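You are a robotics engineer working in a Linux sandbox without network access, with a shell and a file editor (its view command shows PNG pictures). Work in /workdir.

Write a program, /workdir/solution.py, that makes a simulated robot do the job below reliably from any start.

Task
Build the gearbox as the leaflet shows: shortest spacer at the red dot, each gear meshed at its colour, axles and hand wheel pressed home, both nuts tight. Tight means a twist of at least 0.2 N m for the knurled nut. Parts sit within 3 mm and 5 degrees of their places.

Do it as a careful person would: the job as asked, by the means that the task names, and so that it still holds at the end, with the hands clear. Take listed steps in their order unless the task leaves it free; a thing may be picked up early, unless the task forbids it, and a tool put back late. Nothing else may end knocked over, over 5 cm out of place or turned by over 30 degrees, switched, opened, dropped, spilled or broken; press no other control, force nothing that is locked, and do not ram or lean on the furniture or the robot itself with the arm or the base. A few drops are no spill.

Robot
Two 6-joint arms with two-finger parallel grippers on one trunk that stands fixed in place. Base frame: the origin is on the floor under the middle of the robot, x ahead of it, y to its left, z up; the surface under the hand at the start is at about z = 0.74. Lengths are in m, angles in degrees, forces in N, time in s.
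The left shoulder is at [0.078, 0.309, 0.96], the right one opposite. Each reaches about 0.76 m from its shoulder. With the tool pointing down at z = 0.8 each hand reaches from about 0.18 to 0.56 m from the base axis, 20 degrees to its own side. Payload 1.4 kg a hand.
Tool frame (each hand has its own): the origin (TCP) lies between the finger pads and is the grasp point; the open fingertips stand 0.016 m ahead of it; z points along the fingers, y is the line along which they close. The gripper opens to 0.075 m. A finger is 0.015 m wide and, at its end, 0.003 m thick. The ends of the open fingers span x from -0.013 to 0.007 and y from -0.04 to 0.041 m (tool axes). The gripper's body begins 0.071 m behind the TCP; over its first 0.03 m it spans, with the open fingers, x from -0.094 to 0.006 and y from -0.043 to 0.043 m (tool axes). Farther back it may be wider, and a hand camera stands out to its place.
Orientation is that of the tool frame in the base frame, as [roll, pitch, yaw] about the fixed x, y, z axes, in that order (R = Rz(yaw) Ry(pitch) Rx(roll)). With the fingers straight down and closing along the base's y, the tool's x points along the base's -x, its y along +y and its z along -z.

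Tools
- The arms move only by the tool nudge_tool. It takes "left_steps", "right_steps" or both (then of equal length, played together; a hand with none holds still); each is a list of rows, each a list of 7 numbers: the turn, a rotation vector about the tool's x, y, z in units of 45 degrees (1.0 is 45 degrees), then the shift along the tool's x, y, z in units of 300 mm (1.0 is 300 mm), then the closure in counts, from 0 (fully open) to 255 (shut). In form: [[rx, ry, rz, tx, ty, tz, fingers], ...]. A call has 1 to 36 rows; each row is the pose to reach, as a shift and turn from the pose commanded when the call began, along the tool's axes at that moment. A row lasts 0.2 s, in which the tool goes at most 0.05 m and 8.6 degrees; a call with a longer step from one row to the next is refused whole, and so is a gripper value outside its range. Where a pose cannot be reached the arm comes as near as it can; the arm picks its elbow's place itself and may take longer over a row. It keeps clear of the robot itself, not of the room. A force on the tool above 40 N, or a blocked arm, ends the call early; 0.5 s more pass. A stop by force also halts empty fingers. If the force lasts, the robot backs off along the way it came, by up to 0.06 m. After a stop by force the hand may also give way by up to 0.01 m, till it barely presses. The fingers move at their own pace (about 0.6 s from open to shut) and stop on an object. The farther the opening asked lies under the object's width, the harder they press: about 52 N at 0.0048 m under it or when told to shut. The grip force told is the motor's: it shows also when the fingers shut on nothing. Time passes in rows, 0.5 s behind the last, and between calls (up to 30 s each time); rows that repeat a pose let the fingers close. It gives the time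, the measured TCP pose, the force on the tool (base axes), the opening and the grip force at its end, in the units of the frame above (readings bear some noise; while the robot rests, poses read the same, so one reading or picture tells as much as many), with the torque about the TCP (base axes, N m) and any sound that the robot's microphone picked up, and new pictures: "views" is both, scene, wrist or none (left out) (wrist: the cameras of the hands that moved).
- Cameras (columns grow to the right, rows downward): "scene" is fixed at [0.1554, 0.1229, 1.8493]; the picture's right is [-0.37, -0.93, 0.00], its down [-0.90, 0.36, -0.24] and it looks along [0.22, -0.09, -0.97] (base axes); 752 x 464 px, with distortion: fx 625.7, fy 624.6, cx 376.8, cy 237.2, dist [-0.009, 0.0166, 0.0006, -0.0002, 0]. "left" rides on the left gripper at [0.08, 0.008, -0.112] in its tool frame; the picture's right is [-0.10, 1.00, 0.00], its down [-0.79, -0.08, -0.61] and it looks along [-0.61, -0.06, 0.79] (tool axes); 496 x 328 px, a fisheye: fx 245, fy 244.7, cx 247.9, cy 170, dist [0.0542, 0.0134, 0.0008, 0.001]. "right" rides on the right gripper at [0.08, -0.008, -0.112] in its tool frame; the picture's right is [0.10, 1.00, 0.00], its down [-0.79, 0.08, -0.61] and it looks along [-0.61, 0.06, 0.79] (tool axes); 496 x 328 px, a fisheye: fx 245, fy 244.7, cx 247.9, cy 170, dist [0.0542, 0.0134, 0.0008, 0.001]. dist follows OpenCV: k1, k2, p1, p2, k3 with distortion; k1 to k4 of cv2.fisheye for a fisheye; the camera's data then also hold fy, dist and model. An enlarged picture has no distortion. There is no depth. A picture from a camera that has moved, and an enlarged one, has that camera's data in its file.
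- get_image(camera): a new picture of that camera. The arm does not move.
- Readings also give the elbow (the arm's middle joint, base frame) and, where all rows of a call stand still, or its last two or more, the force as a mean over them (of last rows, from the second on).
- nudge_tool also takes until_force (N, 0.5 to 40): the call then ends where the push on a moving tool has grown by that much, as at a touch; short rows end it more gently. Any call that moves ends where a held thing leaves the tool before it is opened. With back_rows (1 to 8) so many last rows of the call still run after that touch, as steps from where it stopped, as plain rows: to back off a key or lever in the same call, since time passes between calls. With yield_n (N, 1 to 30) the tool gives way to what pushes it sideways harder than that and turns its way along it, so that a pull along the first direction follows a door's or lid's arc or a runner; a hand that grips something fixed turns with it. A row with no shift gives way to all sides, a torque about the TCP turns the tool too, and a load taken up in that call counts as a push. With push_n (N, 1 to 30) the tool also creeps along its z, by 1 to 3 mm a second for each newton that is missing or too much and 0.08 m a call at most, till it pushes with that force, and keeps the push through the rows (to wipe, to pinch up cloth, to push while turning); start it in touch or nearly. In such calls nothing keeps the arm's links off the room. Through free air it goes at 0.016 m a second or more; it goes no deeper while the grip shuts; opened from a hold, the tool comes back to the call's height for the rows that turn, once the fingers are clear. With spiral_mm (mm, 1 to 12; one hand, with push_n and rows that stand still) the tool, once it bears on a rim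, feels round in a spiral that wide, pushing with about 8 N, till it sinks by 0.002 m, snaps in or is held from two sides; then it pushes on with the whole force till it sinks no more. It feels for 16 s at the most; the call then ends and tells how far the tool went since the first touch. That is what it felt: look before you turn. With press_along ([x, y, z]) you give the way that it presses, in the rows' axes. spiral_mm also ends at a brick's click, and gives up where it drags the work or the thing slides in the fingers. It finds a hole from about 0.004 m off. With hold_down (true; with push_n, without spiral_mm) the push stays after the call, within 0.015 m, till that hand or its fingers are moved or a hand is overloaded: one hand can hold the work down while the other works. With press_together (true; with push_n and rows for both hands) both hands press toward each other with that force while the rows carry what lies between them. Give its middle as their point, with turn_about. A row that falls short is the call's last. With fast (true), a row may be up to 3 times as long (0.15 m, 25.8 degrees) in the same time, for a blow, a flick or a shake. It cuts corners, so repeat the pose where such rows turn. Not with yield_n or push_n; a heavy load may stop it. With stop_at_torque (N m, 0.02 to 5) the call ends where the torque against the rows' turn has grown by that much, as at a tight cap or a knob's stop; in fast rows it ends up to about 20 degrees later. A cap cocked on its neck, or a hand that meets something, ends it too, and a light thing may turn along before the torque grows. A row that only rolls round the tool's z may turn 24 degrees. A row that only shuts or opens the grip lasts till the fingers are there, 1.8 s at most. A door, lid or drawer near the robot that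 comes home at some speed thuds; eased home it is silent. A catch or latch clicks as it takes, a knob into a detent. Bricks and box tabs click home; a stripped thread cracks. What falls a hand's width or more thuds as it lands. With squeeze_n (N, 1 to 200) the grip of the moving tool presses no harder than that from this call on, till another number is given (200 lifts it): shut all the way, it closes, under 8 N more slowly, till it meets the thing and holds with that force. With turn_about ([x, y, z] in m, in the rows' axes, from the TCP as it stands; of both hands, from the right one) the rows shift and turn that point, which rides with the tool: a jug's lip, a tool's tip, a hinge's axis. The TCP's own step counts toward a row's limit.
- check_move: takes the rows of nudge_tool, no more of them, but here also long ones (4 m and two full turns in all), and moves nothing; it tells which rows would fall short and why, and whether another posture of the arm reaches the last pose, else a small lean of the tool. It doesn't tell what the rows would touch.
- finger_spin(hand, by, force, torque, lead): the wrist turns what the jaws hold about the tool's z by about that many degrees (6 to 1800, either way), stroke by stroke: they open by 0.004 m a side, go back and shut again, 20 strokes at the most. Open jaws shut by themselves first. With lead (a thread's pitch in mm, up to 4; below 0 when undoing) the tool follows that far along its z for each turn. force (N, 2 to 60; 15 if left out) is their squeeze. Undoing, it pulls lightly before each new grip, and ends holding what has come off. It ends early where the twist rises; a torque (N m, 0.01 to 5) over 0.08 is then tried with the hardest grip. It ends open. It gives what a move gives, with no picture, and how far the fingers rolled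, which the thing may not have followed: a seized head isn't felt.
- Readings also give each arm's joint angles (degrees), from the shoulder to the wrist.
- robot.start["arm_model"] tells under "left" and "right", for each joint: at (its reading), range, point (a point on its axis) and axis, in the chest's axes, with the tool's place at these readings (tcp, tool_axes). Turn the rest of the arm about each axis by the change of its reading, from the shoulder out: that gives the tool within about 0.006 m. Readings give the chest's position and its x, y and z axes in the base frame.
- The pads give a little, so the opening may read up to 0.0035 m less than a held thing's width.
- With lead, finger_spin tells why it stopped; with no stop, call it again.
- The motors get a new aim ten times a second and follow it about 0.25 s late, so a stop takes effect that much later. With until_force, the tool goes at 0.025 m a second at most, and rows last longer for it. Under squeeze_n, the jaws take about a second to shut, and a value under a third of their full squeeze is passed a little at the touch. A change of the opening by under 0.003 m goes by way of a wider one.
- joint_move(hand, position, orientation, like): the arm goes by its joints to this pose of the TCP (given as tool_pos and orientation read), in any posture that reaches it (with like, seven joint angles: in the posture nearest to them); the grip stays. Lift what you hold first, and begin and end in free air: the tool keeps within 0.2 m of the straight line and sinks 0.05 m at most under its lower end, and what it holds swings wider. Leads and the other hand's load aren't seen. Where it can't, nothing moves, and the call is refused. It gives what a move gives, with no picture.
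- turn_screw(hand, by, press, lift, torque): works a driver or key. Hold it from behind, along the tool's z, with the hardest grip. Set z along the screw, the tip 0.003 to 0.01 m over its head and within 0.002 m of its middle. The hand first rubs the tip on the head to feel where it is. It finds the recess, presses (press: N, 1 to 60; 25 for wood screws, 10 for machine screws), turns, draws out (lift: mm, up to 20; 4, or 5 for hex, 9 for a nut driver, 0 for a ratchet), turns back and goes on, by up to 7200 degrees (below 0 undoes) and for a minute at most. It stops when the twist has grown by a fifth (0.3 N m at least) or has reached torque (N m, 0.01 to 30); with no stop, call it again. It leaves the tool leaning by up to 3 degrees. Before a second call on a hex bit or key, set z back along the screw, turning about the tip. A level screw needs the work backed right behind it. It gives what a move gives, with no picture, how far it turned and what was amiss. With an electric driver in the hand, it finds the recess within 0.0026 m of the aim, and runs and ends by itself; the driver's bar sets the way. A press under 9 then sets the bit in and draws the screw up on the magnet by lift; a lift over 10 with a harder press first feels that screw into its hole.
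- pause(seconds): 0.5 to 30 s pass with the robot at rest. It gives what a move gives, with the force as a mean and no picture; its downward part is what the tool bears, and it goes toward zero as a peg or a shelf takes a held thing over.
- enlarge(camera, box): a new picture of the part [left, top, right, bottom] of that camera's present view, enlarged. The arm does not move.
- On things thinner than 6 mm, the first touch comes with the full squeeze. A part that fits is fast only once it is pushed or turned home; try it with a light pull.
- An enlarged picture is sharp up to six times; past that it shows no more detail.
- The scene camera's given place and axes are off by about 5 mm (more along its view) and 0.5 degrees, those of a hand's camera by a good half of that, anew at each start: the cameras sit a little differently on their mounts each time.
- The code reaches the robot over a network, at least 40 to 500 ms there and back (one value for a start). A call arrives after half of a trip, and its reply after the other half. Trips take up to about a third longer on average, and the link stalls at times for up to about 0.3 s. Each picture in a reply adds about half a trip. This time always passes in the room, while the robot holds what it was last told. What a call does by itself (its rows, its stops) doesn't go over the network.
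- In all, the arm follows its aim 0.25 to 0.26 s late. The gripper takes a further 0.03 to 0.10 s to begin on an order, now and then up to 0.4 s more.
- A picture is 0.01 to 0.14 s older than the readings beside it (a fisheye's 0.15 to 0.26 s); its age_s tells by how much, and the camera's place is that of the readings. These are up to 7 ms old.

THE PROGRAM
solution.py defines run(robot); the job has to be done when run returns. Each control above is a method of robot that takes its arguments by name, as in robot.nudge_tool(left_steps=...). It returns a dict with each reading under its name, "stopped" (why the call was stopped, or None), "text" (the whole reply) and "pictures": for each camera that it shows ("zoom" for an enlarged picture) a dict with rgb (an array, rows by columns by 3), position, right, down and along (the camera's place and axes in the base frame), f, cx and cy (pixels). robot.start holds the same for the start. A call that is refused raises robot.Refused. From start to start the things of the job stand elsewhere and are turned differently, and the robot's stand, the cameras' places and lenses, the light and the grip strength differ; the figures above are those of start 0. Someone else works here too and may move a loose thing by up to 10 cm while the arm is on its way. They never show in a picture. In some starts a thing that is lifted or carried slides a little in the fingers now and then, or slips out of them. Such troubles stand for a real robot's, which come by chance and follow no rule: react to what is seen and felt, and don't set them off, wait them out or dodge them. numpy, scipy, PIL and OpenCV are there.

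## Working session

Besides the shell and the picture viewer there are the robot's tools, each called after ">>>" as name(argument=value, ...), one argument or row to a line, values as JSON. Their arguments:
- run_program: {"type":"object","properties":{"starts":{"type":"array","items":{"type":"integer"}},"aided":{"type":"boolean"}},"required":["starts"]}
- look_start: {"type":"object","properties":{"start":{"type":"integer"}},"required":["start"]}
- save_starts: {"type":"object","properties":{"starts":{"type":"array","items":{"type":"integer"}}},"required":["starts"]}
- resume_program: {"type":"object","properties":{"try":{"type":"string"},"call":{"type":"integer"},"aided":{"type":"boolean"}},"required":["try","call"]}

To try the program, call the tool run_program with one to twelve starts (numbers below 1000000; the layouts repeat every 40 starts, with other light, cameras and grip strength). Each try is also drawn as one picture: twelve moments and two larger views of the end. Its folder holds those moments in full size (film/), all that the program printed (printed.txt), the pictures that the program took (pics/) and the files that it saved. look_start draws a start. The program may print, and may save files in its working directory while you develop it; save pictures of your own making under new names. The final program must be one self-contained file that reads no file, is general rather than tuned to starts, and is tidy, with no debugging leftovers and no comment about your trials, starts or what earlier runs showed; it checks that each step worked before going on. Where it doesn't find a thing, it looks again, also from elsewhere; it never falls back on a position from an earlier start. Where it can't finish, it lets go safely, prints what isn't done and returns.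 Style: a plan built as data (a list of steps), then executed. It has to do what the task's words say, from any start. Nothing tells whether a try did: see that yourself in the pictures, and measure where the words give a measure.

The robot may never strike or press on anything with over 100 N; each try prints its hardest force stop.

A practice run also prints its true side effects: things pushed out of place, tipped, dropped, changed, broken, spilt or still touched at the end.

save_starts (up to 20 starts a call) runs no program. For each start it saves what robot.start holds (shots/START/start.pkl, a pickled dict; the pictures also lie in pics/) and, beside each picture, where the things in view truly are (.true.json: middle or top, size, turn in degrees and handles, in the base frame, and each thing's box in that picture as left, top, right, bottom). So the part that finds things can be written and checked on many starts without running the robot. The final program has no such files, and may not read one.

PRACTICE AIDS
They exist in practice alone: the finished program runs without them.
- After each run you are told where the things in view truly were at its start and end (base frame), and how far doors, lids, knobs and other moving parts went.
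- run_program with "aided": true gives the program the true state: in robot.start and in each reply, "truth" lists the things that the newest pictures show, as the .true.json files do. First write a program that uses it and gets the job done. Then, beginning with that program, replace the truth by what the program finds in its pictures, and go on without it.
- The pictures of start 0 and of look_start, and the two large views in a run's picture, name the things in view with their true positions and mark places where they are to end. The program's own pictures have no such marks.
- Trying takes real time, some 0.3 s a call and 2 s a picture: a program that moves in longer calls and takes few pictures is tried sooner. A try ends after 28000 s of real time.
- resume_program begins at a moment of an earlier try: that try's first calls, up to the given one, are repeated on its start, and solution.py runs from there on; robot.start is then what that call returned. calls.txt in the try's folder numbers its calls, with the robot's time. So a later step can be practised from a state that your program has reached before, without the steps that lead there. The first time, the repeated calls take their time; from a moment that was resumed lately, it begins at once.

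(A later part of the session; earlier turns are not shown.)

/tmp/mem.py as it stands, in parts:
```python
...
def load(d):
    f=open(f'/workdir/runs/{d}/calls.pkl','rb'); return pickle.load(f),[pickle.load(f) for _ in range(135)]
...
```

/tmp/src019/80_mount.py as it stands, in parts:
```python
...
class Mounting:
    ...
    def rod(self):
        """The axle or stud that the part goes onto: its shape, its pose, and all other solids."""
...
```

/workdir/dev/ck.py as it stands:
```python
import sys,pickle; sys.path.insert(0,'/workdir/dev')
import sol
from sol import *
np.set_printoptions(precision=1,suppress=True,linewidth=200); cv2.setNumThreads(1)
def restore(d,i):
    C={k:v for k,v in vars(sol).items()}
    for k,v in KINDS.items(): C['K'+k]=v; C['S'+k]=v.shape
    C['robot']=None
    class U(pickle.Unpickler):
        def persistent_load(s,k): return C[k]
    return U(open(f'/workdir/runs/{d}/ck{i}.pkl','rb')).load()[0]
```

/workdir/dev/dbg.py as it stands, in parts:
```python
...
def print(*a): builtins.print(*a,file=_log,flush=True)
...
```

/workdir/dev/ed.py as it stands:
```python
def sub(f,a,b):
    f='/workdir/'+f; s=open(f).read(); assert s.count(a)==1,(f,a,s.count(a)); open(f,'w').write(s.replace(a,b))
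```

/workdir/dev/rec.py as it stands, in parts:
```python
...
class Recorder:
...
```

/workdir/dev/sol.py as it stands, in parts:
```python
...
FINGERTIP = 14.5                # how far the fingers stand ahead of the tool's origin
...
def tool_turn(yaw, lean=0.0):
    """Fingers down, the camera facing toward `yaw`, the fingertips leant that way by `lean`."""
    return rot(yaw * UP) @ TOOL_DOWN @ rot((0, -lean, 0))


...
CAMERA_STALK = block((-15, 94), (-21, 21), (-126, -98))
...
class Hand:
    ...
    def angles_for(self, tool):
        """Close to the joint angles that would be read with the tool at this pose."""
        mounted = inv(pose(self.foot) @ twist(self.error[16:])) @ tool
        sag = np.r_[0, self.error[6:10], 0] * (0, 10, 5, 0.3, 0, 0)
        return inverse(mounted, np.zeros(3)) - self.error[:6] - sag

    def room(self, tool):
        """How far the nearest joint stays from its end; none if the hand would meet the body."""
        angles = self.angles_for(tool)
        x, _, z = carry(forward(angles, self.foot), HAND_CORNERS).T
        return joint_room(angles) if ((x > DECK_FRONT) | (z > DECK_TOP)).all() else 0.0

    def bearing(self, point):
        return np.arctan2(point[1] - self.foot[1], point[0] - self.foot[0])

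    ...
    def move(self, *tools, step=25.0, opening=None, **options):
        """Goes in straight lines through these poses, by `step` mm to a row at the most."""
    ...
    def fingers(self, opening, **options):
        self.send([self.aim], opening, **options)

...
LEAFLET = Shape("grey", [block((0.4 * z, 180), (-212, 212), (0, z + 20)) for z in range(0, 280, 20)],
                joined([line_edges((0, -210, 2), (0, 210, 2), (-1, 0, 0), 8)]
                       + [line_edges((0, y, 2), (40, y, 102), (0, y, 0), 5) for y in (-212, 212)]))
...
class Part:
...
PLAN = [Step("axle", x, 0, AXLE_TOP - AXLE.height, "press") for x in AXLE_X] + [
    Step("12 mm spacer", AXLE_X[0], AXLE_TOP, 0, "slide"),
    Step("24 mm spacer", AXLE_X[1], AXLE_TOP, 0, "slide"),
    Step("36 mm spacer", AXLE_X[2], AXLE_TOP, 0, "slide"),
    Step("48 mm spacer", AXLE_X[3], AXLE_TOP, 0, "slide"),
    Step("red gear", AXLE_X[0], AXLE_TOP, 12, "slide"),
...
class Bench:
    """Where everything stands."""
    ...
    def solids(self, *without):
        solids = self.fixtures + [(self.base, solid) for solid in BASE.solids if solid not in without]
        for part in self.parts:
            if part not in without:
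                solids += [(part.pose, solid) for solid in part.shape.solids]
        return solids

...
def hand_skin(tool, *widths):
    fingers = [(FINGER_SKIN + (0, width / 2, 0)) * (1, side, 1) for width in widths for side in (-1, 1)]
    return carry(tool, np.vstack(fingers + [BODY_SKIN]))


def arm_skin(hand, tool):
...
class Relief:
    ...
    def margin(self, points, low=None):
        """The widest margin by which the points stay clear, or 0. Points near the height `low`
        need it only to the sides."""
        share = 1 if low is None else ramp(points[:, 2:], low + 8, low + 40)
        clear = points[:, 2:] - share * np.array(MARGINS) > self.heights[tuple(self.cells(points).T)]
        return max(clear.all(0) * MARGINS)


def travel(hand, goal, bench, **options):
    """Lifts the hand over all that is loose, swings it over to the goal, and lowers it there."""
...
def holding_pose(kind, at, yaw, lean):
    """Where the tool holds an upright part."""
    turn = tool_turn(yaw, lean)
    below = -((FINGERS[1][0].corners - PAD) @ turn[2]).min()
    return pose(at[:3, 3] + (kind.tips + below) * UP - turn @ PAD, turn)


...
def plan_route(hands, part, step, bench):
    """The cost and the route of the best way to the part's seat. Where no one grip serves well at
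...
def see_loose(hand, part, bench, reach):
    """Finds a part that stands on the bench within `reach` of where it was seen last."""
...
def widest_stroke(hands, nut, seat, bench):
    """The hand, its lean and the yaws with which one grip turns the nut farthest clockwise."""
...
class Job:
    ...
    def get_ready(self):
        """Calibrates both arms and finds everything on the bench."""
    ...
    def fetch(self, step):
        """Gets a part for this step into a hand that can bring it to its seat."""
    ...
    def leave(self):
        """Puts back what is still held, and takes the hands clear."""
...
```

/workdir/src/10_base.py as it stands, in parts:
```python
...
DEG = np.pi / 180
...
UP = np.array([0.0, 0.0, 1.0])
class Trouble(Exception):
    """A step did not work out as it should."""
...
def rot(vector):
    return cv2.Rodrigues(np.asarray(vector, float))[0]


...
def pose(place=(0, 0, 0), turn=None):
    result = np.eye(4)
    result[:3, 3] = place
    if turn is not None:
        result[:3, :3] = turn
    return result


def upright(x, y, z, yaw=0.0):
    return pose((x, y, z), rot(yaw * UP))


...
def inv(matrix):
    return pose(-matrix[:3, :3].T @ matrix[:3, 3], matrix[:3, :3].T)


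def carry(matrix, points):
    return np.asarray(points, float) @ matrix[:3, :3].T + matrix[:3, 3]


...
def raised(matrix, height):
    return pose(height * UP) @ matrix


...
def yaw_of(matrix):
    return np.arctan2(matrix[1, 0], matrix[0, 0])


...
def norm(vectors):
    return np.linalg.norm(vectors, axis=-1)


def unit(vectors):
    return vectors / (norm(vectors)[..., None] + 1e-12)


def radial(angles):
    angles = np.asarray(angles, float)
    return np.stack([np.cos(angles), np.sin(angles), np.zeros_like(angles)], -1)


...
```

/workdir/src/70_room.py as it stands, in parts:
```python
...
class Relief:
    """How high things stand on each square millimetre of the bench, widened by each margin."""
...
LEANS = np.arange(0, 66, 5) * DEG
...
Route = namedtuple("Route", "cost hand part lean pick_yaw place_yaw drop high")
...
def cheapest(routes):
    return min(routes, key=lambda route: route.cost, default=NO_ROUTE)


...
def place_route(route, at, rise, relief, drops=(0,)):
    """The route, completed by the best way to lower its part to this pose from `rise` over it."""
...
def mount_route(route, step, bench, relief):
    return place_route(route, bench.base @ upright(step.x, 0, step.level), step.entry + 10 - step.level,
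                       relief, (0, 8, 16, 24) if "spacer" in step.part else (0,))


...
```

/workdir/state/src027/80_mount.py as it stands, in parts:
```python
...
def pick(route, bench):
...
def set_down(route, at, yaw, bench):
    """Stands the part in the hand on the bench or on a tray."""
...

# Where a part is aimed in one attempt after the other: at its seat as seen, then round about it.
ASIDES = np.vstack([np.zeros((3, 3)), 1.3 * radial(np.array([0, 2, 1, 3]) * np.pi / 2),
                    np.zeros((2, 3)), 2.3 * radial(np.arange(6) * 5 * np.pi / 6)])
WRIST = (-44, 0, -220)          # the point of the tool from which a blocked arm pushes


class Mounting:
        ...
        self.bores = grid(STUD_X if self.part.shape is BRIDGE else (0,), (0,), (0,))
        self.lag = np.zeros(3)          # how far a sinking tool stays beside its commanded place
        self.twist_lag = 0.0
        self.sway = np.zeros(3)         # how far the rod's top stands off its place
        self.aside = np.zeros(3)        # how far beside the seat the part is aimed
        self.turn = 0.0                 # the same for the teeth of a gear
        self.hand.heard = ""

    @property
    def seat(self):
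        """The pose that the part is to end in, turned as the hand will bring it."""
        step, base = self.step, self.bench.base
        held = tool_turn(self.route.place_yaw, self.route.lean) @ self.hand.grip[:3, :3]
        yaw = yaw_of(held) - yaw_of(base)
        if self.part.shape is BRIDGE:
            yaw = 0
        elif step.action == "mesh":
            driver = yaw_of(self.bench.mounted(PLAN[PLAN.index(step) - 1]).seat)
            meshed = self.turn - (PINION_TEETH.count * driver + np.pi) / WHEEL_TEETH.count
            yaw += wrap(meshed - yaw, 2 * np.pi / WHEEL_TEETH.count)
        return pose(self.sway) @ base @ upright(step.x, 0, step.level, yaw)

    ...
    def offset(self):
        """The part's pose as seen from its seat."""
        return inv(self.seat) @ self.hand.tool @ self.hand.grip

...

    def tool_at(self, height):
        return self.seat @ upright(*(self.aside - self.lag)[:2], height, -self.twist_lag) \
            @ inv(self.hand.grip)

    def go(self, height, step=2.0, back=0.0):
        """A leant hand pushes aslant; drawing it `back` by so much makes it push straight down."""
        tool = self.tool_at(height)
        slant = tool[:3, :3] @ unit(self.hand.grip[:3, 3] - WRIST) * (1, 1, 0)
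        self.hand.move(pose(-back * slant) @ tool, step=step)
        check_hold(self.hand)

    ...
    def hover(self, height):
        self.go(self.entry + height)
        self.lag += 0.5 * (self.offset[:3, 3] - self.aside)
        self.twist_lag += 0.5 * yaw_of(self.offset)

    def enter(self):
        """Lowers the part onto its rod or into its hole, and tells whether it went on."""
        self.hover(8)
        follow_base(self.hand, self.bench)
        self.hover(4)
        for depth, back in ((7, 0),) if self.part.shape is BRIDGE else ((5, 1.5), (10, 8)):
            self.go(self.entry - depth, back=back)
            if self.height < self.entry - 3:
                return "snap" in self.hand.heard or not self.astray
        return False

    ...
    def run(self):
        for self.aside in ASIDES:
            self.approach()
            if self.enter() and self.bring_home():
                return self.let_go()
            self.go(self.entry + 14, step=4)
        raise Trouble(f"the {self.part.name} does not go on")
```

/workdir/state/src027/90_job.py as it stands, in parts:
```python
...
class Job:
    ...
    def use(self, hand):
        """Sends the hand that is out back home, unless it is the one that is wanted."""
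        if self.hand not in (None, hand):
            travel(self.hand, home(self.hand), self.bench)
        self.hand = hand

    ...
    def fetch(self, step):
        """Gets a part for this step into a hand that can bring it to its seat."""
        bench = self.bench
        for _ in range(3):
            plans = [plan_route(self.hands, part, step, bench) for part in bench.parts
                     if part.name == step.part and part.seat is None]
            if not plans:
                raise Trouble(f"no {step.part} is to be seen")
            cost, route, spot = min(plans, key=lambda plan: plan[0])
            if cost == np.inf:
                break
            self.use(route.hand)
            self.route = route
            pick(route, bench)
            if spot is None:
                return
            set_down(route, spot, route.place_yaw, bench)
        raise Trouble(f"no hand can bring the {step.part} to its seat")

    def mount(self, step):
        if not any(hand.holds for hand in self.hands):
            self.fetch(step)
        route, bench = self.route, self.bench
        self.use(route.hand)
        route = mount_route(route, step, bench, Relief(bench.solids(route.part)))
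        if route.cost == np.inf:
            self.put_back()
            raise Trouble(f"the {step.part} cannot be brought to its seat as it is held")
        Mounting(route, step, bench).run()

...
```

```bash
cd /workdir; cat > /tmp/e10.py <<'EOF'
import sys; sys.path.insert(0,'/workdir/dev')
from ed import sub
f='src/70_room.py'
sub(f,'''    return place_route(route, bench.base @ upright(step.x, 0, step.level), step.entry + 10 - step.level,
                       relief, (0, 8, 16, 24) if "spacer" in step.part else (0,))
''','''    """Where the fingers find no room, a plain tube may be let slide down the rest of its rod."""
    is_tube = step.action == "slide" and isinstance(route.part.shape, Round)
    return place_route(route, bench.base @ upright(step.x, 0, step.level),
                       step.entry + 10 - step.level, relief, (0, 8, 16, 24, 32) if is_tube else (0,))
''')
f='src/80_mount.py'
s=open('/workdir/'+f).read()
a=s[s.index('# Where a part is aimed'):s.index('WRIST = ')]
sub(f,a,'''# Where a part is aimed in one attempt after the other: at its seat as seen, then round about it.
# The first number counts away from the arm's foot.
ASIDES = [(0, 0), (0, 0), (-1.3, 0), (0, 0), (-0.4, 1.2), (-0.4, -1.2), (1.2, 0), (0, 0), (-2.3, 0),
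          (-1.2, 2), (-1.2, -2), (1.2, 2), (1.2, -2), (2.3, 0)]
''')
sub(f,'''        return self.seat @ upright(*(self.aside - self.lag)[:2], height, -self.twist_lag) \\
            @ inv(self.hand.grip)
''','''        part = pose(self.aside - self.lag) @ self.seat @ upright(0, 0, height, -self.twist_lag)
        return part @ inv(self.hand.grip)
''')
sub(f,'''        """A leant hand pushes aslant; drawing it `back` by so much makes it push straight down."""
        tool = self.tool_at(height)
        slant = tool[:3, :3] @ unit(self.hand.grip[:3, 3] - WRIST) * (1, 1, 0)
        self.hand.move(pose(-back * slant) @ tool, step=step)
''','''        self.hand.move(pose(-back * self.slant) @ self.tool_at(height), step=step)
''')
sub(f,'''    def tool_at(self, height):''','''    @property
    def slant(self):
        """Where a leant hand slips to when its part is held up; drawn back, it pushes straight."""
        return self.hand.tool[:3, :3] @ unit(self.hand.grip[:3, 3] - WRIST) * (1, 1, 0)

    def tool_at(self, height):''')
sub(f,'''        self.go(self.entry + height)
        self.lag += 0.5 * (self.offset[:3, 3] - self.aside)
''','''        self.go(self.entry + height, back=0.8)
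        miss = self.seat[:3, :3] @ self.offset[:3, 3] - self.aside + 0.8 * self.slant
        self.lag += 0.5 * miss * (1, 1, 0)
''')
sub(f,"((5, 1.5), (10, 8))","((5, 2), (10, 8))")
sub(f,'''        for self.aside in ASIDES:
''','''        for aside in ASIDES:
            self.aside = rot(self.hand.bearing(self.seat[:3, 3]) * UP) @ (*aside, 0)
''')
EOF
python3 /tmp/e10.py; python3 dev/build.py; cat > dev/t_seat.py <<'EOF'
from ck import *
j=restore('027_start14',0); b0=j.bench
for x,y in eval(sys.argv[1]):
  for yaw in range(0,360,30):
    b=Bench(upright(x,y,762,yaw*DEG)); b.fixtures=[(upright(x+185,12,740),s) for s in LEAFLET.solids]; out=[]
    for i,step in enumerate(PLAN):
        p=Part(step.part,upright(400,350,756,-90*DEG)); R=Relief(b.solids())
        rs=[mount_route(Route(lean/(25*DEG),h,p,lean,py,None,0,0),step,b,R) for h in j.hands for lean in LEANS for py in ((90*DEG,-90*DEG) if step.part=='bridge' else (0,))]
        r=cheapest(rs); b.parts.append(p); b.seat(p,upright(step.x,0,step.level))
        if r.cost>4: out.append(f'{i}:'+('NONE' if r.cost==np.inf else f'{r.hand.name[0]}{r.lean/DEG:.0f}/{r.cost:.1f}d{r.drop}'))
        if step.action=='screw':
            try:
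                h,l,ys=widest_stroke(j.hands,p,p.pose,b)
                if np.ptp(ys)<70*DEG: out.append(f'scr{i}:{l/DEG:.0f}/{np.ptp(ys)/DEG:.0f}')
            except Trouble: out.append(f'scr{i}:NONE')
    print(x,y,yaw,*out,flush=True)
EOF
cd dev; export OMP_NUM_THREADS=1; timeout 570 python3 t_seat.py '[(550,0)]' > /tmp/s1.txt & timeout 570 python3 t_seat.py '[(360,20)]' > /tmp/s2.txt; wait; cat /tmp/s1.txt /tmp/s2.txt
```

```text
550 0 0 6:l40/4.1d0 7:l50/4.6d0 13:l55/5.1d24 scr16:60/40
550 0 30 7:l40/4.1d0 13:l50/4.1d16
550 0 60
550 0 90
550 0 120
550 0 150 4:r45/4.3d0
550 0 180 4:l55/4.7d0 5:l45/4.3d0 scr15:60/40
550 0 210 4:l40/4.1d0
550 0 240
550 0 270
550 0 300
550 0 330 7:r45/4.3d0 13:r50/4.1d16
360 20 0
360 20 30
360 20 60
360 20 90
360 20 120
360 20 150
360 20 180
360 20 210
360 20 240
360 20 270
360 20 300
360 20 330
```

```bash
cd /workdir/dev; cat > /tmp/p7.py <<'EOF'
import sys; sys.path.insert(0,'/workdir/dev')
from ck import *
j=restore('026_start7',16); b=j.bench; p=[p for p in b.parts if p.name=='nut' and p.seat is None][0]
print(p.pose[:3,3],'leaflet',b.fixtures[0][0][:3,3],yaw_of(b.fixtures[0][0])/DEG,[t[:2,3] for t in b.trays])
R=Relief(b.solids(p)); h=j.hands[1]
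print(h.name,norm(p.pose[:2,3]-h.foot[:2]),h.error[:6]/DEG,h.error[16:19])
for lean in np.arange(50,60,1)*DEG:
    out=[]
    for dy in (-3,0,3):
      s=''
      for high in (0,5,35):
        t=holding_pose(p.kind,raised(p.pose,high),h.bearing(p.pose[:3,3])+dy*DEG,lean); sk=np.vstack([hand_skin(t,26,35),arm_skin(h,t)])
        s+='%.0f/%d/%.0f '%(h.room(t)/DEG,R.margin(sk,sk[:,2].min()),carry(t,CAMERA_STALK.corners)[:,2].min())
      out.append(s)
    print(round(lean/DEG),' | '.join(out))
EOF
python3 /tmp/p7.py; python3 - <<'EOF'
import pickle
from PIL import Image
im=pickle.load(open('/workdir/shots/13/start.pkl','rb'))['pictures']['scene']['rgb']
Image.fromarray(im[20:320,300:620]).resize((1280,1200),Image.LANCZOS).save('/tmp/a.png')
st=pickle.load(open('/workdir/shots/13/start.pkl','rb')); print(st['arm_model']['right'])
EOF
```

```text
[724.  -91.5 740. ] leaflet [647.5 202.5 740. ] 10.0 [array([470.5, 385.9]), array([ 466.4, -141.3])]
right 695.9656959937034 [ 0.8 -0.1  0.4  1.  -2.8  5.7] [-1.9  2.  -6.9]
50 -21/0/748 -21/12/753 -24/12/783  | -21/0/748 -20/12/753 -23/12/783  | -21/0/748 -21/12/753 -24/12/783 
51 -14/0/745 -14/12/750 -15/12/780  | -14/0/745 -13/12/750 -14/12/780  | -14/0/745 -14/12/750 -15/12/780 
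52 -9/0/743 -9/0/748 -9/12/778  | -9/0/743 -9/0/748 -9/12/778  | -9/0/743 -9/0/748 -9/12/778 
53 -5/0/740 -5/0/745 -5/12/775  | -5/0/740 -5/0/745 -5/12/775  | -5/0/740 -5/0/745 -5/12/775 
54 -2/0/738 -2/0/743 -2/12/773  | -2/0/738 -2/0/743 -2/12/773  | -2/0/738 -2/0/743 -2/12/773 
55 1/0/735 1/0/740 1/12/770  | 1/0/735 1/0/740 1/12/770  | 0/0/735 1/0/740 1/12/770 
56 3/0/733 3/0/738 4/12/768  | 3/0/733 3/0/738 4/12/768  | 3/0/733 3/0/738 3/12/768 
57 5/0/730 5/0/735 6/12/765  | 5/0/730 6/0/735 6/12/765  | 5/0/730 5/0/735 6/12/765 
58 7/0/728 7/0/733 8/12/763  | 7/0/728 8/0/733 8/12/763  | 7/0/728 7/0/733 8/12/763 
59 9/0/725 9/0/730 10/12/760  | 9/0/725 9/0/730 10/12/760  | 9/0/725 9/0/730 10/12/760 
{'at': [-26.17, 5.0, 0.0, 98.36, 76.72, 90.43, -25.97], 'range': [[-148.0, 173.0], [-88.0, 118.0], [0.0, 0.0], [2.0, 175.0], [-88.0, 88.0], [2.0, 178.0], [-118.0, 118.0]], 'point': [[0.06, -0.3, -0.0409], [0.078, -0.3088, 0.0], [0.078, -0.3088, 0.0], [0.0986, -0.3189, 0.263], [0.325, -0.4302, 0.2648], [0.3603, -0.4476, 0.1907], [0.3247, -0.4304, 0.1555]], 'axis': [[0.0, 0.0, 1.0], [0.441, 0.8975, 0.0], [0.0, 0.0, 0.0], [0.441, 0.8975, 0.0], [0.441, 0.8975, 0.0], [-0.8975, 0.441, 0.0013], [-0.0045, -0.0062, -1.0]], 'slides': [False, False, False, False, False, False, False], 'tcp': [0.2801, -0.431, 0.0247], 'tool_axes': [[-1.0, 0.0035, 0.0045], [0.0034, 1.0, -0.0062], [-0.0045, -0.0062, -1.0]]}
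```

```bash
cd /workdir; cat > /tmp/e11.py <<'EOF'
import sys; sys.path.insert(0,'/workdir/dev')
from ed import sub
f='src/80_mount.py'
sub(f,'# Where a part is aimed','''def draw_near(hand, part, bench):
    """Pulls a part that stands too far out for a grip nearer, with the shut fingers on its top."""
    bearing, relief = hand.bearing(part.pose[:3, 3]), Relief(bench.solids(part))
    out = radial(bearing)

    def tool(turn, height, drawn=0.0):
        tips = part.pose[:3, 3] + (part.shape.height + height) * UP + (4 - drawn) * out
        return pose(tips - FINGERTIP * turn[:, 2], turn)

    turns = (tool_turn(bearing + 4 * side * DEG, lean) @ rot(side * np.pi / 2 * UP)
             for lean in LEANS for side in (-1, 1))
    turn = next((turn for turn in turns if hand.room(tool(turn, 15)) > 6 * DEG
                 and all(relief.margin(hand_skin(tool(turn, 0, drawn), 0)) for drawn in (0, 25, 50))),
                None)
    if turn is None:
        raise Trouble(f"no hand gets at the {part.name}")
    travel(hand, tool(turn, 15), bench, opening=part.kind.width + 20)
    see_loose(hand, part, bench, 14)
    hand.fingers(0)
    hand.move(tool(turn, 8), tool(turn, 0), tool(turn, -9, 7), tool(turn, -9, 55), tool(turn, 0, 50),
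              tool(turn, 20, 50), step=3)
    part.pose = pose(-50 * out) @ part.pose


# Where a part is aimed''')
f='src/90_job.py'
s=open('/workdir/'+f).read()
a=s[s.index('        bench = self.bench\n        for _ in range(3):\n            plans'):s.index('    def mount(self')]
sub(f,a,'''        bench = self.bench
        parts = [part for part in bench.parts if part.name == step.part and part.seat is None]
        if not parts:
            raise Trouble(f"no {step.part} is to be seen")
        for _ in range(5):
            cost, route, spot = min((plan_route(self.hands, part, step, bench) for part in parts),
                                    key=lambda plan: plan[0])
            if cost == np.inf:
                self.use(min(self.hands, key=lambda hand: norm(hand.foot - parts[0].pose[:3, 3])))
                draw_near(self.hand, parts[0], bench)
                continue
            self.use(route.hand)
            self.route = route
            pick(route, bench)
            if spot is None:
                return
            set_down(route, spot, route.place_yaw, bench)
        raise Trouble(f"no hand can bring the {step.part} to its seat")

''')
sub('src/80_mount.py','    if turn is None:\n','    if turn is None or part.shape.height > part.kind.width:\n')
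EOF
python3 /tmp/e11.py; python3 dev/build.py; cat > /tmp/p7.py <<'EOF'
import sys; sys.path.insert(0,'/workdir/dev')
from ck import *
j=restore('026_start7',16); b=j.bench; part=[p for p in b.parts if p.name=='nut' and p.seat is None][0]; hand=j.hands[1]
bearing, relief = hand.bearing(part.pose[:3, 3]), Relief(b.solids(part)); out = radial(bearing)
def tool(turn, height, drawn=0.0):
    tips = part.pose[:3, 3] + (part.shape.height + height) * UP + (4 - drawn) * out
    return pose(tips - FINGERTIP * turn[:, 2], turn)
for lean in LEANS[8:]:
    print(round(lean/DEG),[(side,sk,round(hand.room(tool(t,15))/DEG),int(relief.margin(hand_skin(tool(t,0),0))),round(hand.angles_for(tool(t,15))[4]/DEG)) for side in (-1,1) for sk in (-4,0,4) for t in [tool_turn(bearing+sk*side*DEG,lean)@rot(side*np.pi/2*UP)]])
EOF
python3 /tmp/p7.py
```

```text
40 [(-1, -4, -29, 7, 4), (-1, 0, -29, 7, 1), (-1, 4, -29, 7, -2), (1, -4, -29, 7, 3), (1, 0, -29, 7, 6), (1, 4, -29, 7, 9)]
45 [(-1, -4, 0, 7, 4), (-1, 0, -3, 7, 1), (-1, 4, -8, 7, -3), (1, -4, 0, 7, 3), (1, 0, -4, 7, 7), (1, 4, -9, 7, 10)]
50 [(-1, -4, 11, 7, 4), (-1, 0, 9, 7, 0), (-1, 4, 5, 7, -4), (1, -4, 11, 7, 3), (1, 0, 8, 7, 7), (1, 4, 5, 7, 11)]
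55 [(-1, -4, 18, 7, 4), (-1, 0, 16, 7, 0), (-1, 4, 14, 7, -4), (1, -4, 18, 7, 3), (1, 0, 16, 7, 7), (1, 4, 13, 7, 11)]
60 [(-1, -4, 24, 2, 4), (-1, 0, 22, 4, -1), (-1, 4, 19, 4, -5), (1, -4, 21, 4, 3), (1, 0, 22, 4, 7), (1, 4, 19, 4, 12)]
65 [(-1, -4, 27, 0, 4), (-1, 0, 25, 0, -1), (-1, 4, 23, 0, -6), (1, -4, 21, 0, 3), (1, 0, 24, 0, 8), (1, 4, 23, 0, 12)]
```

```bash
cd /workdir; python3 - <<'EOF'
import sys; sys.path.insert(0,'/workdir/dev')
from ed import sub
sub('src/80_mount.py','''tool_turn(bearing + 4 * side * DEG, lean) @ rot(side * np.pi / 2 * UP)
''','''tool_turn(bearing, lean) @ rot(side * np.pi / 2 * UP)
''')
EOF
cat > dev/x_far.py <<'EOF'
def run(robot):
    robot=Recorder(robot); job=Job(robot)
    try:
        job.get_ready(); b=job.bench
        nuts=sorted((p for p in b.parts if p.name=='nut'),key=lambda p:p.pose[0,3]); nuts[0].name='x'
        job.fetch(PLAN[15]); job.leave()
    except Exception: print(traceback.format_exc())
    robot.get_image(camera='scene')
EOF
python3 dev/build.py rec.py dbg.py x_far.py
```

```text
(no output)
```

>>> run_program(
  starts=[7,47],
  aided=true,
)

```text
start 7: the program ran to its end; ended at 206 s after 107 calls; force stops 0; side effects: none; picture: runs/028_start7/film.png
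truly, at the start (base frame, m): gearbox base middle [0.424, 0.113, 0.792], turned 21.0 degrees; shortest spacer middle [0.485, 0.364, 0.75], turned -88.0 degrees; red gearbox gear middle [0.396, -0.137, 0.755], turned -90.0 degrees; short spacer middle [0.441, 0.471, 0.756], turned 91.0 degrees; blue gearbox gear middle [0.449, -0.309, 0.751], turned 112.0 degrees; long spacer middle [0.525, 0.334, 0.762], turned -21.0 degrees; green gearbox gear middle [0.396, -0.057, 0.755], turned -90.0 degrees; longest spacer middle [0.453, 0.403, 0.768], turned -38.0 degrees; orange gearbox gear middle [0.471, -0.132, 0.761], turned -90.0 degrees; gearbox pillar middle [0.586, 0.04, 0.771], turned 36.0 degrees; gearbox pillar middle [0.311, -0.092, 0.771], turned -48.0 degrees; gearbox bridge middle [0.399, 0.391, 0.759], turned -88.0 degrees; steel axle middle [0.552, 0.475, 0.788], turned -88.0 degrees; steel axle middle [0.553, 0.42, 0.788], turned -88.0 degrees; steel axle middle [0.555, 0.365, 0.788], turned -88.0 degrees; steel axle middle [0.556, 0.31, 0.788], turned -88.0 degrees
truly, at the end (base frame, m): gearbox base middle [0.424, 0.113, 0.792], turned 21.0 degrees; shortest spacer middle [0.485, 0.364, 0.75], turned -88.0 degrees; red gearbox gear middle [0.396, -0.137, 0.755], turned -90.0 degrees; short spacer middle [0.441, 0.471, 0.756], turned 91.0 degrees; blue gearbox gear middle [0.449, -0.309, 0.751], turned 112.0 degrees; long spacer middle [0.525, 0.334, 0.762], turned -21.0 degrees; green gearbox gear middle [0.396, -0.057, 0.755], turned -90.0 degrees; longest spacer middle [0.453, 0.403, 0.768], turned -38.0 degrees; orange gearbox gear middle [0.471, -0.132, 0.761], turned -90.0 degrees; gearbox pillar middle [0.586, 0.04, 0.771], turned 36.0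 degrees; gearbox pillar middle [0.311, -0.092, 0.771], turned -48.0 degrees; gearbox bridge middle [0.399, 0.391, 0.759], turned -88.0 degrees; steel axle middle [0.552, 0.475, 0.788], turned -88.0 degrees; steel axle middle [0.553, 0.42, 0.788], turned -88.0 degrees; steel axle middle [0.555, 0.365, 0.788], turned -88.0 degrees; steel axle middle [0.556, 0.31, 0.788], turned -88.0 degrees

start 47: the program ran to its end; ended at 252 s after 107 calls; force stops 0; side effects: none; picture: runs/028_start47/film.png
truly, at the start (base frame, m): gearbox base middle [0.424, 0.114, 0.792], turned 21.0 degrees; shortest spacer middle [0.485, 0.364, 0.75], turned -88.0 degrees; red gearbox gear middle [0.396, -0.137, 0.755], turned -90.0 degrees; short spacer middle [0.441, 0.472, 0.756], turned 91.0 degrees; blue gearbox gear middle [0.45, -0.309, 0.751], turned 112.0 degrees; long spacer middle [0.525, 0.334, 0.762], turned -21.0 degrees; green gearbox gear middle [0.396, -0.057, 0.755], turned -90.0 degrees; longest spacer middle [0.453, 0.403, 0.768], turned -38.0 degrees; orange gearbox gear middle [0.471, -0.132, 0.761], turned -90.0 degrees; gearbox pillar middle [0.586, 0.04, 0.771], turned 36.0 degrees; gearbox pillar middle [0.311, -0.092, 0.771], turned -48.0 degrees; gearbox bridge middle [0.399, 0.391, 0.759], turned -88.0 degrees; steel axle middle [0.552, 0.476, 0.788], turned -88.0 degrees; steel axle middle [0.553, 0.421, 0.788], turned -88.0 degrees; steel axle middle [0.555, 0.366, 0.788], turned -88.0 degrees; steel axle middle [0.556, 0.311, 0.788], turned -88.0 degrees
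truly, at the end (base frame, m): gearbox base middle [0.424, 0.114, 0.792], turned 21.0 degrees; shortest spacer middle [0.485, 0.364, 0.75], turned -88.0 degrees; red gearbox gear middle [0.396, -0.137, 0.755], turned -90.0 degrees; short spacer middle [0.441, 0.472, 0.756], turned 91.0 degrees; blue gearbox gear middle [0.45, -0.309, 0.751], turned 112.0 degrees; long spacer middle [0.525, 0.334, 0.762], turned -21.0 degrees; green gearbox gear middle [0.396, -0.057, 0.755], turned -90.0 degrees; longest spacer middle [0.453, 0.403, 0.768], turned -38.0 degrees; orange gearbox gear middle [0.471, -0.132, 0.761], turned -90.0 degrees; gearbox pillar middle [0.586, 0.04, 0.771], turned 36.0 degrees; gearbox pillar middle [0.311, -0.092, 0.771], turned -48.0 degrees; gearbox bridge middle [0.399, 0.391, 0.759], turned -88.0 degrees; steel axle middle [0.552, 0.476, 0.788], turned -88.0 degrees; steel axle middle [0.553, 0.421, 0.788], turned -88.0 degrees; steel axle middle [0.555, 0.366, 0.788], turned -88.0 degrees; steel axle middle [0.556, 0.311, 0.788], turned -88.0 degrees
```

```bash
cd /workdir && cat runs/028_start7/log.txt | tail -40; cat runs/028_start47/log.txt | tail -30; cat dev/x_far.py; ls runs/028_start7
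```

```text
weed [1.3 4.8 1.5 1.9 1.7 3.2 1.4 1.9 2.1 1.4]
weed [1.4 5.0 1.6 2.9 1.9 3.5 1.6 2.0 2.3 1.5 1.2 1.3 1.7 3.2 2.2 2.3 4.8 3.8 3.5 2.3 2.9 2.7]
weed [1.4 5.0 1.6 2.9 1.9 3.5 1.6 2.0 2.3 1.5 1.2 1.3 2.5 2.7 2.4 3.0 5.3 3.8 3.4 2.8 3.1 2.9 1.8 1.9]
   v0 see_loose nut 0.80 [1.7 1.5 -0.7] [-0.1 0.0 0.0]
 c104 pick nut [679.0 -104.9] right cost 2.3 lean 50 yaws 0 60 drop 0 high 0
   v1 see_loose nut 0.13 [12.6 10.6 -0.2] [0.0 0.0 -0.0]
Traceback (most recent call last):
  File "solution.py", line 2233, in run
    job.fetch(PLAN[15]); job.leave()
    ~~~~~~~~~^^^^^^^^^^
  File "solution.py", line 2024, in fetch
    pick(route, bench)
    ~~~~^^^^^^^^^^^^^^
  File "solution.py", line 2213, in pick
    print(f' c{r.hand.robot.n} pick',r.part.name,F(r.part.pose[:2,3]),r.hand.name,'cost %.1f lean %.0f yaws %.0f %.0f drop %d high %d'%(r.cost,r.lean/DEG,r.pick_yaw/DEG,r.place_yaw/DEG,r.drop,r.high)); _pick(r,b); print('  width %.1f'%r.hand.width)
                                                                                                                                                                                                          ~~~~~^^^^^
  File "solution.py", line 1662, in pick
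    see_loose(hand, part, bench, 14)
    ~~~~~~~~~^^^^^^^^^^^^^^^^^^^^^^^
  File "solution.py", line 1570, in see_loose
    raise Trouble(f"the {part.name} is not where it was")
<run_path>.Trouble: the nut is not where it was

weed [1.0 4.5 2.6 3.2 2.5 3.6 2.2 2.3 1.0 1.8]
weed [1.4 5.4 2.6 3.8 3.0 3.7 2.1 2.2 1.1 2.9 1.4 1.4 2.2 3.2 1.5 2.3 4.3 4.0 2.9 3.1 3.9 4.8]
weed [1.4 5.4 2.6 3.8 3.0 3.7 2.1 2.2 1.1 2.9 1.4 1.4 2.6 3.0 2.1 2.6 4.4 4.0 2.8 3.0 4.1 5.0 1.4 1.4]
   v0 see_loose nut 0.78 [2.9 0.7 0.5] [-0.0 -0.0 -0.0]
 c104 pick nut [680.2 -104.4] right cost 2.3 lean 50 yaws 0 60 drop 0 high 0
   v1 see_loose nut 0.14 [12.6 11.0 -0.0] [0.0 0.0 0.0]
Traceback (most recent call last):
  File "solution.py", line 2233, in run
    job.fetch(PLAN[15]); job.leave()
    ~~~~~~~~~^^^^^^^^^^
  File "solution.py", line 2024, in fetch
    pick(route, bench)
    ~~~~^^^^^^^^^^^^^^
  File "solution.py", line 2213, in pick
    print(f' c{r.hand.robot.n} pick',r.part.name,F(r.part.pose[:2,3]),r.hand.name,'cost %.1f lean %.0f yaws %.0f %.0f drop %d high %d'%(r.cost,r.lean/DEG,r.pick_yaw/DEG,r.place_yaw/DEG,r.drop,r.high)); _pick(r,b); print('  width %.1f'%r.hand.width)
                                                                                                                                                                                                          ~~~~~^^^^^
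  File "solution.py", line 1662, in pick
    see_loose(hand, part, bench, 14)
    ~~~~~~~~~^^^^^^^^^^^^^^^^^^^^^^^
  File "solution.py", line 1570, in see_loose
    raise Trouble(f"the {part.name} is not where it was")
<run_path>.Trouble: the nut is not where it was

def run(robot):
    robot=Recorder(robot); job=Job(robot)
    try:
        job.get_ready(); b=job.bench
        nuts=sorted((p for p in b.parts if p.name=='nut'),key=lambda p:p.pose[0,3]); nuts[0].name='x'
        job.fetch(PLAN[15]); job.leave()
    except Exception: print(traceback.format_exc())
    robot.get_image(camera='scene')
calls.pkl
calls.txt
film
film.png
locate.pkl
log.txt
pics
printed.txt
solution.py
v000.jpg
v001.jpg
```

```bash
cd /workdir && wc -l src/*
```

```text
  165 src/10_base.py
  229 src/20_arm.py
  264 src/30_vision.py
  180 src/40_shapes.py
   51 src/45_parts.py
   76 src/50_calib.py
  149 src/60_bench.py
  187 src/65_search.py
  178 src/70_room.py
  147 src/75_hands.py
  254 src/80_mount.py
   86 src/85_screw.py
  163 src/90_job.py
 2129 total
```

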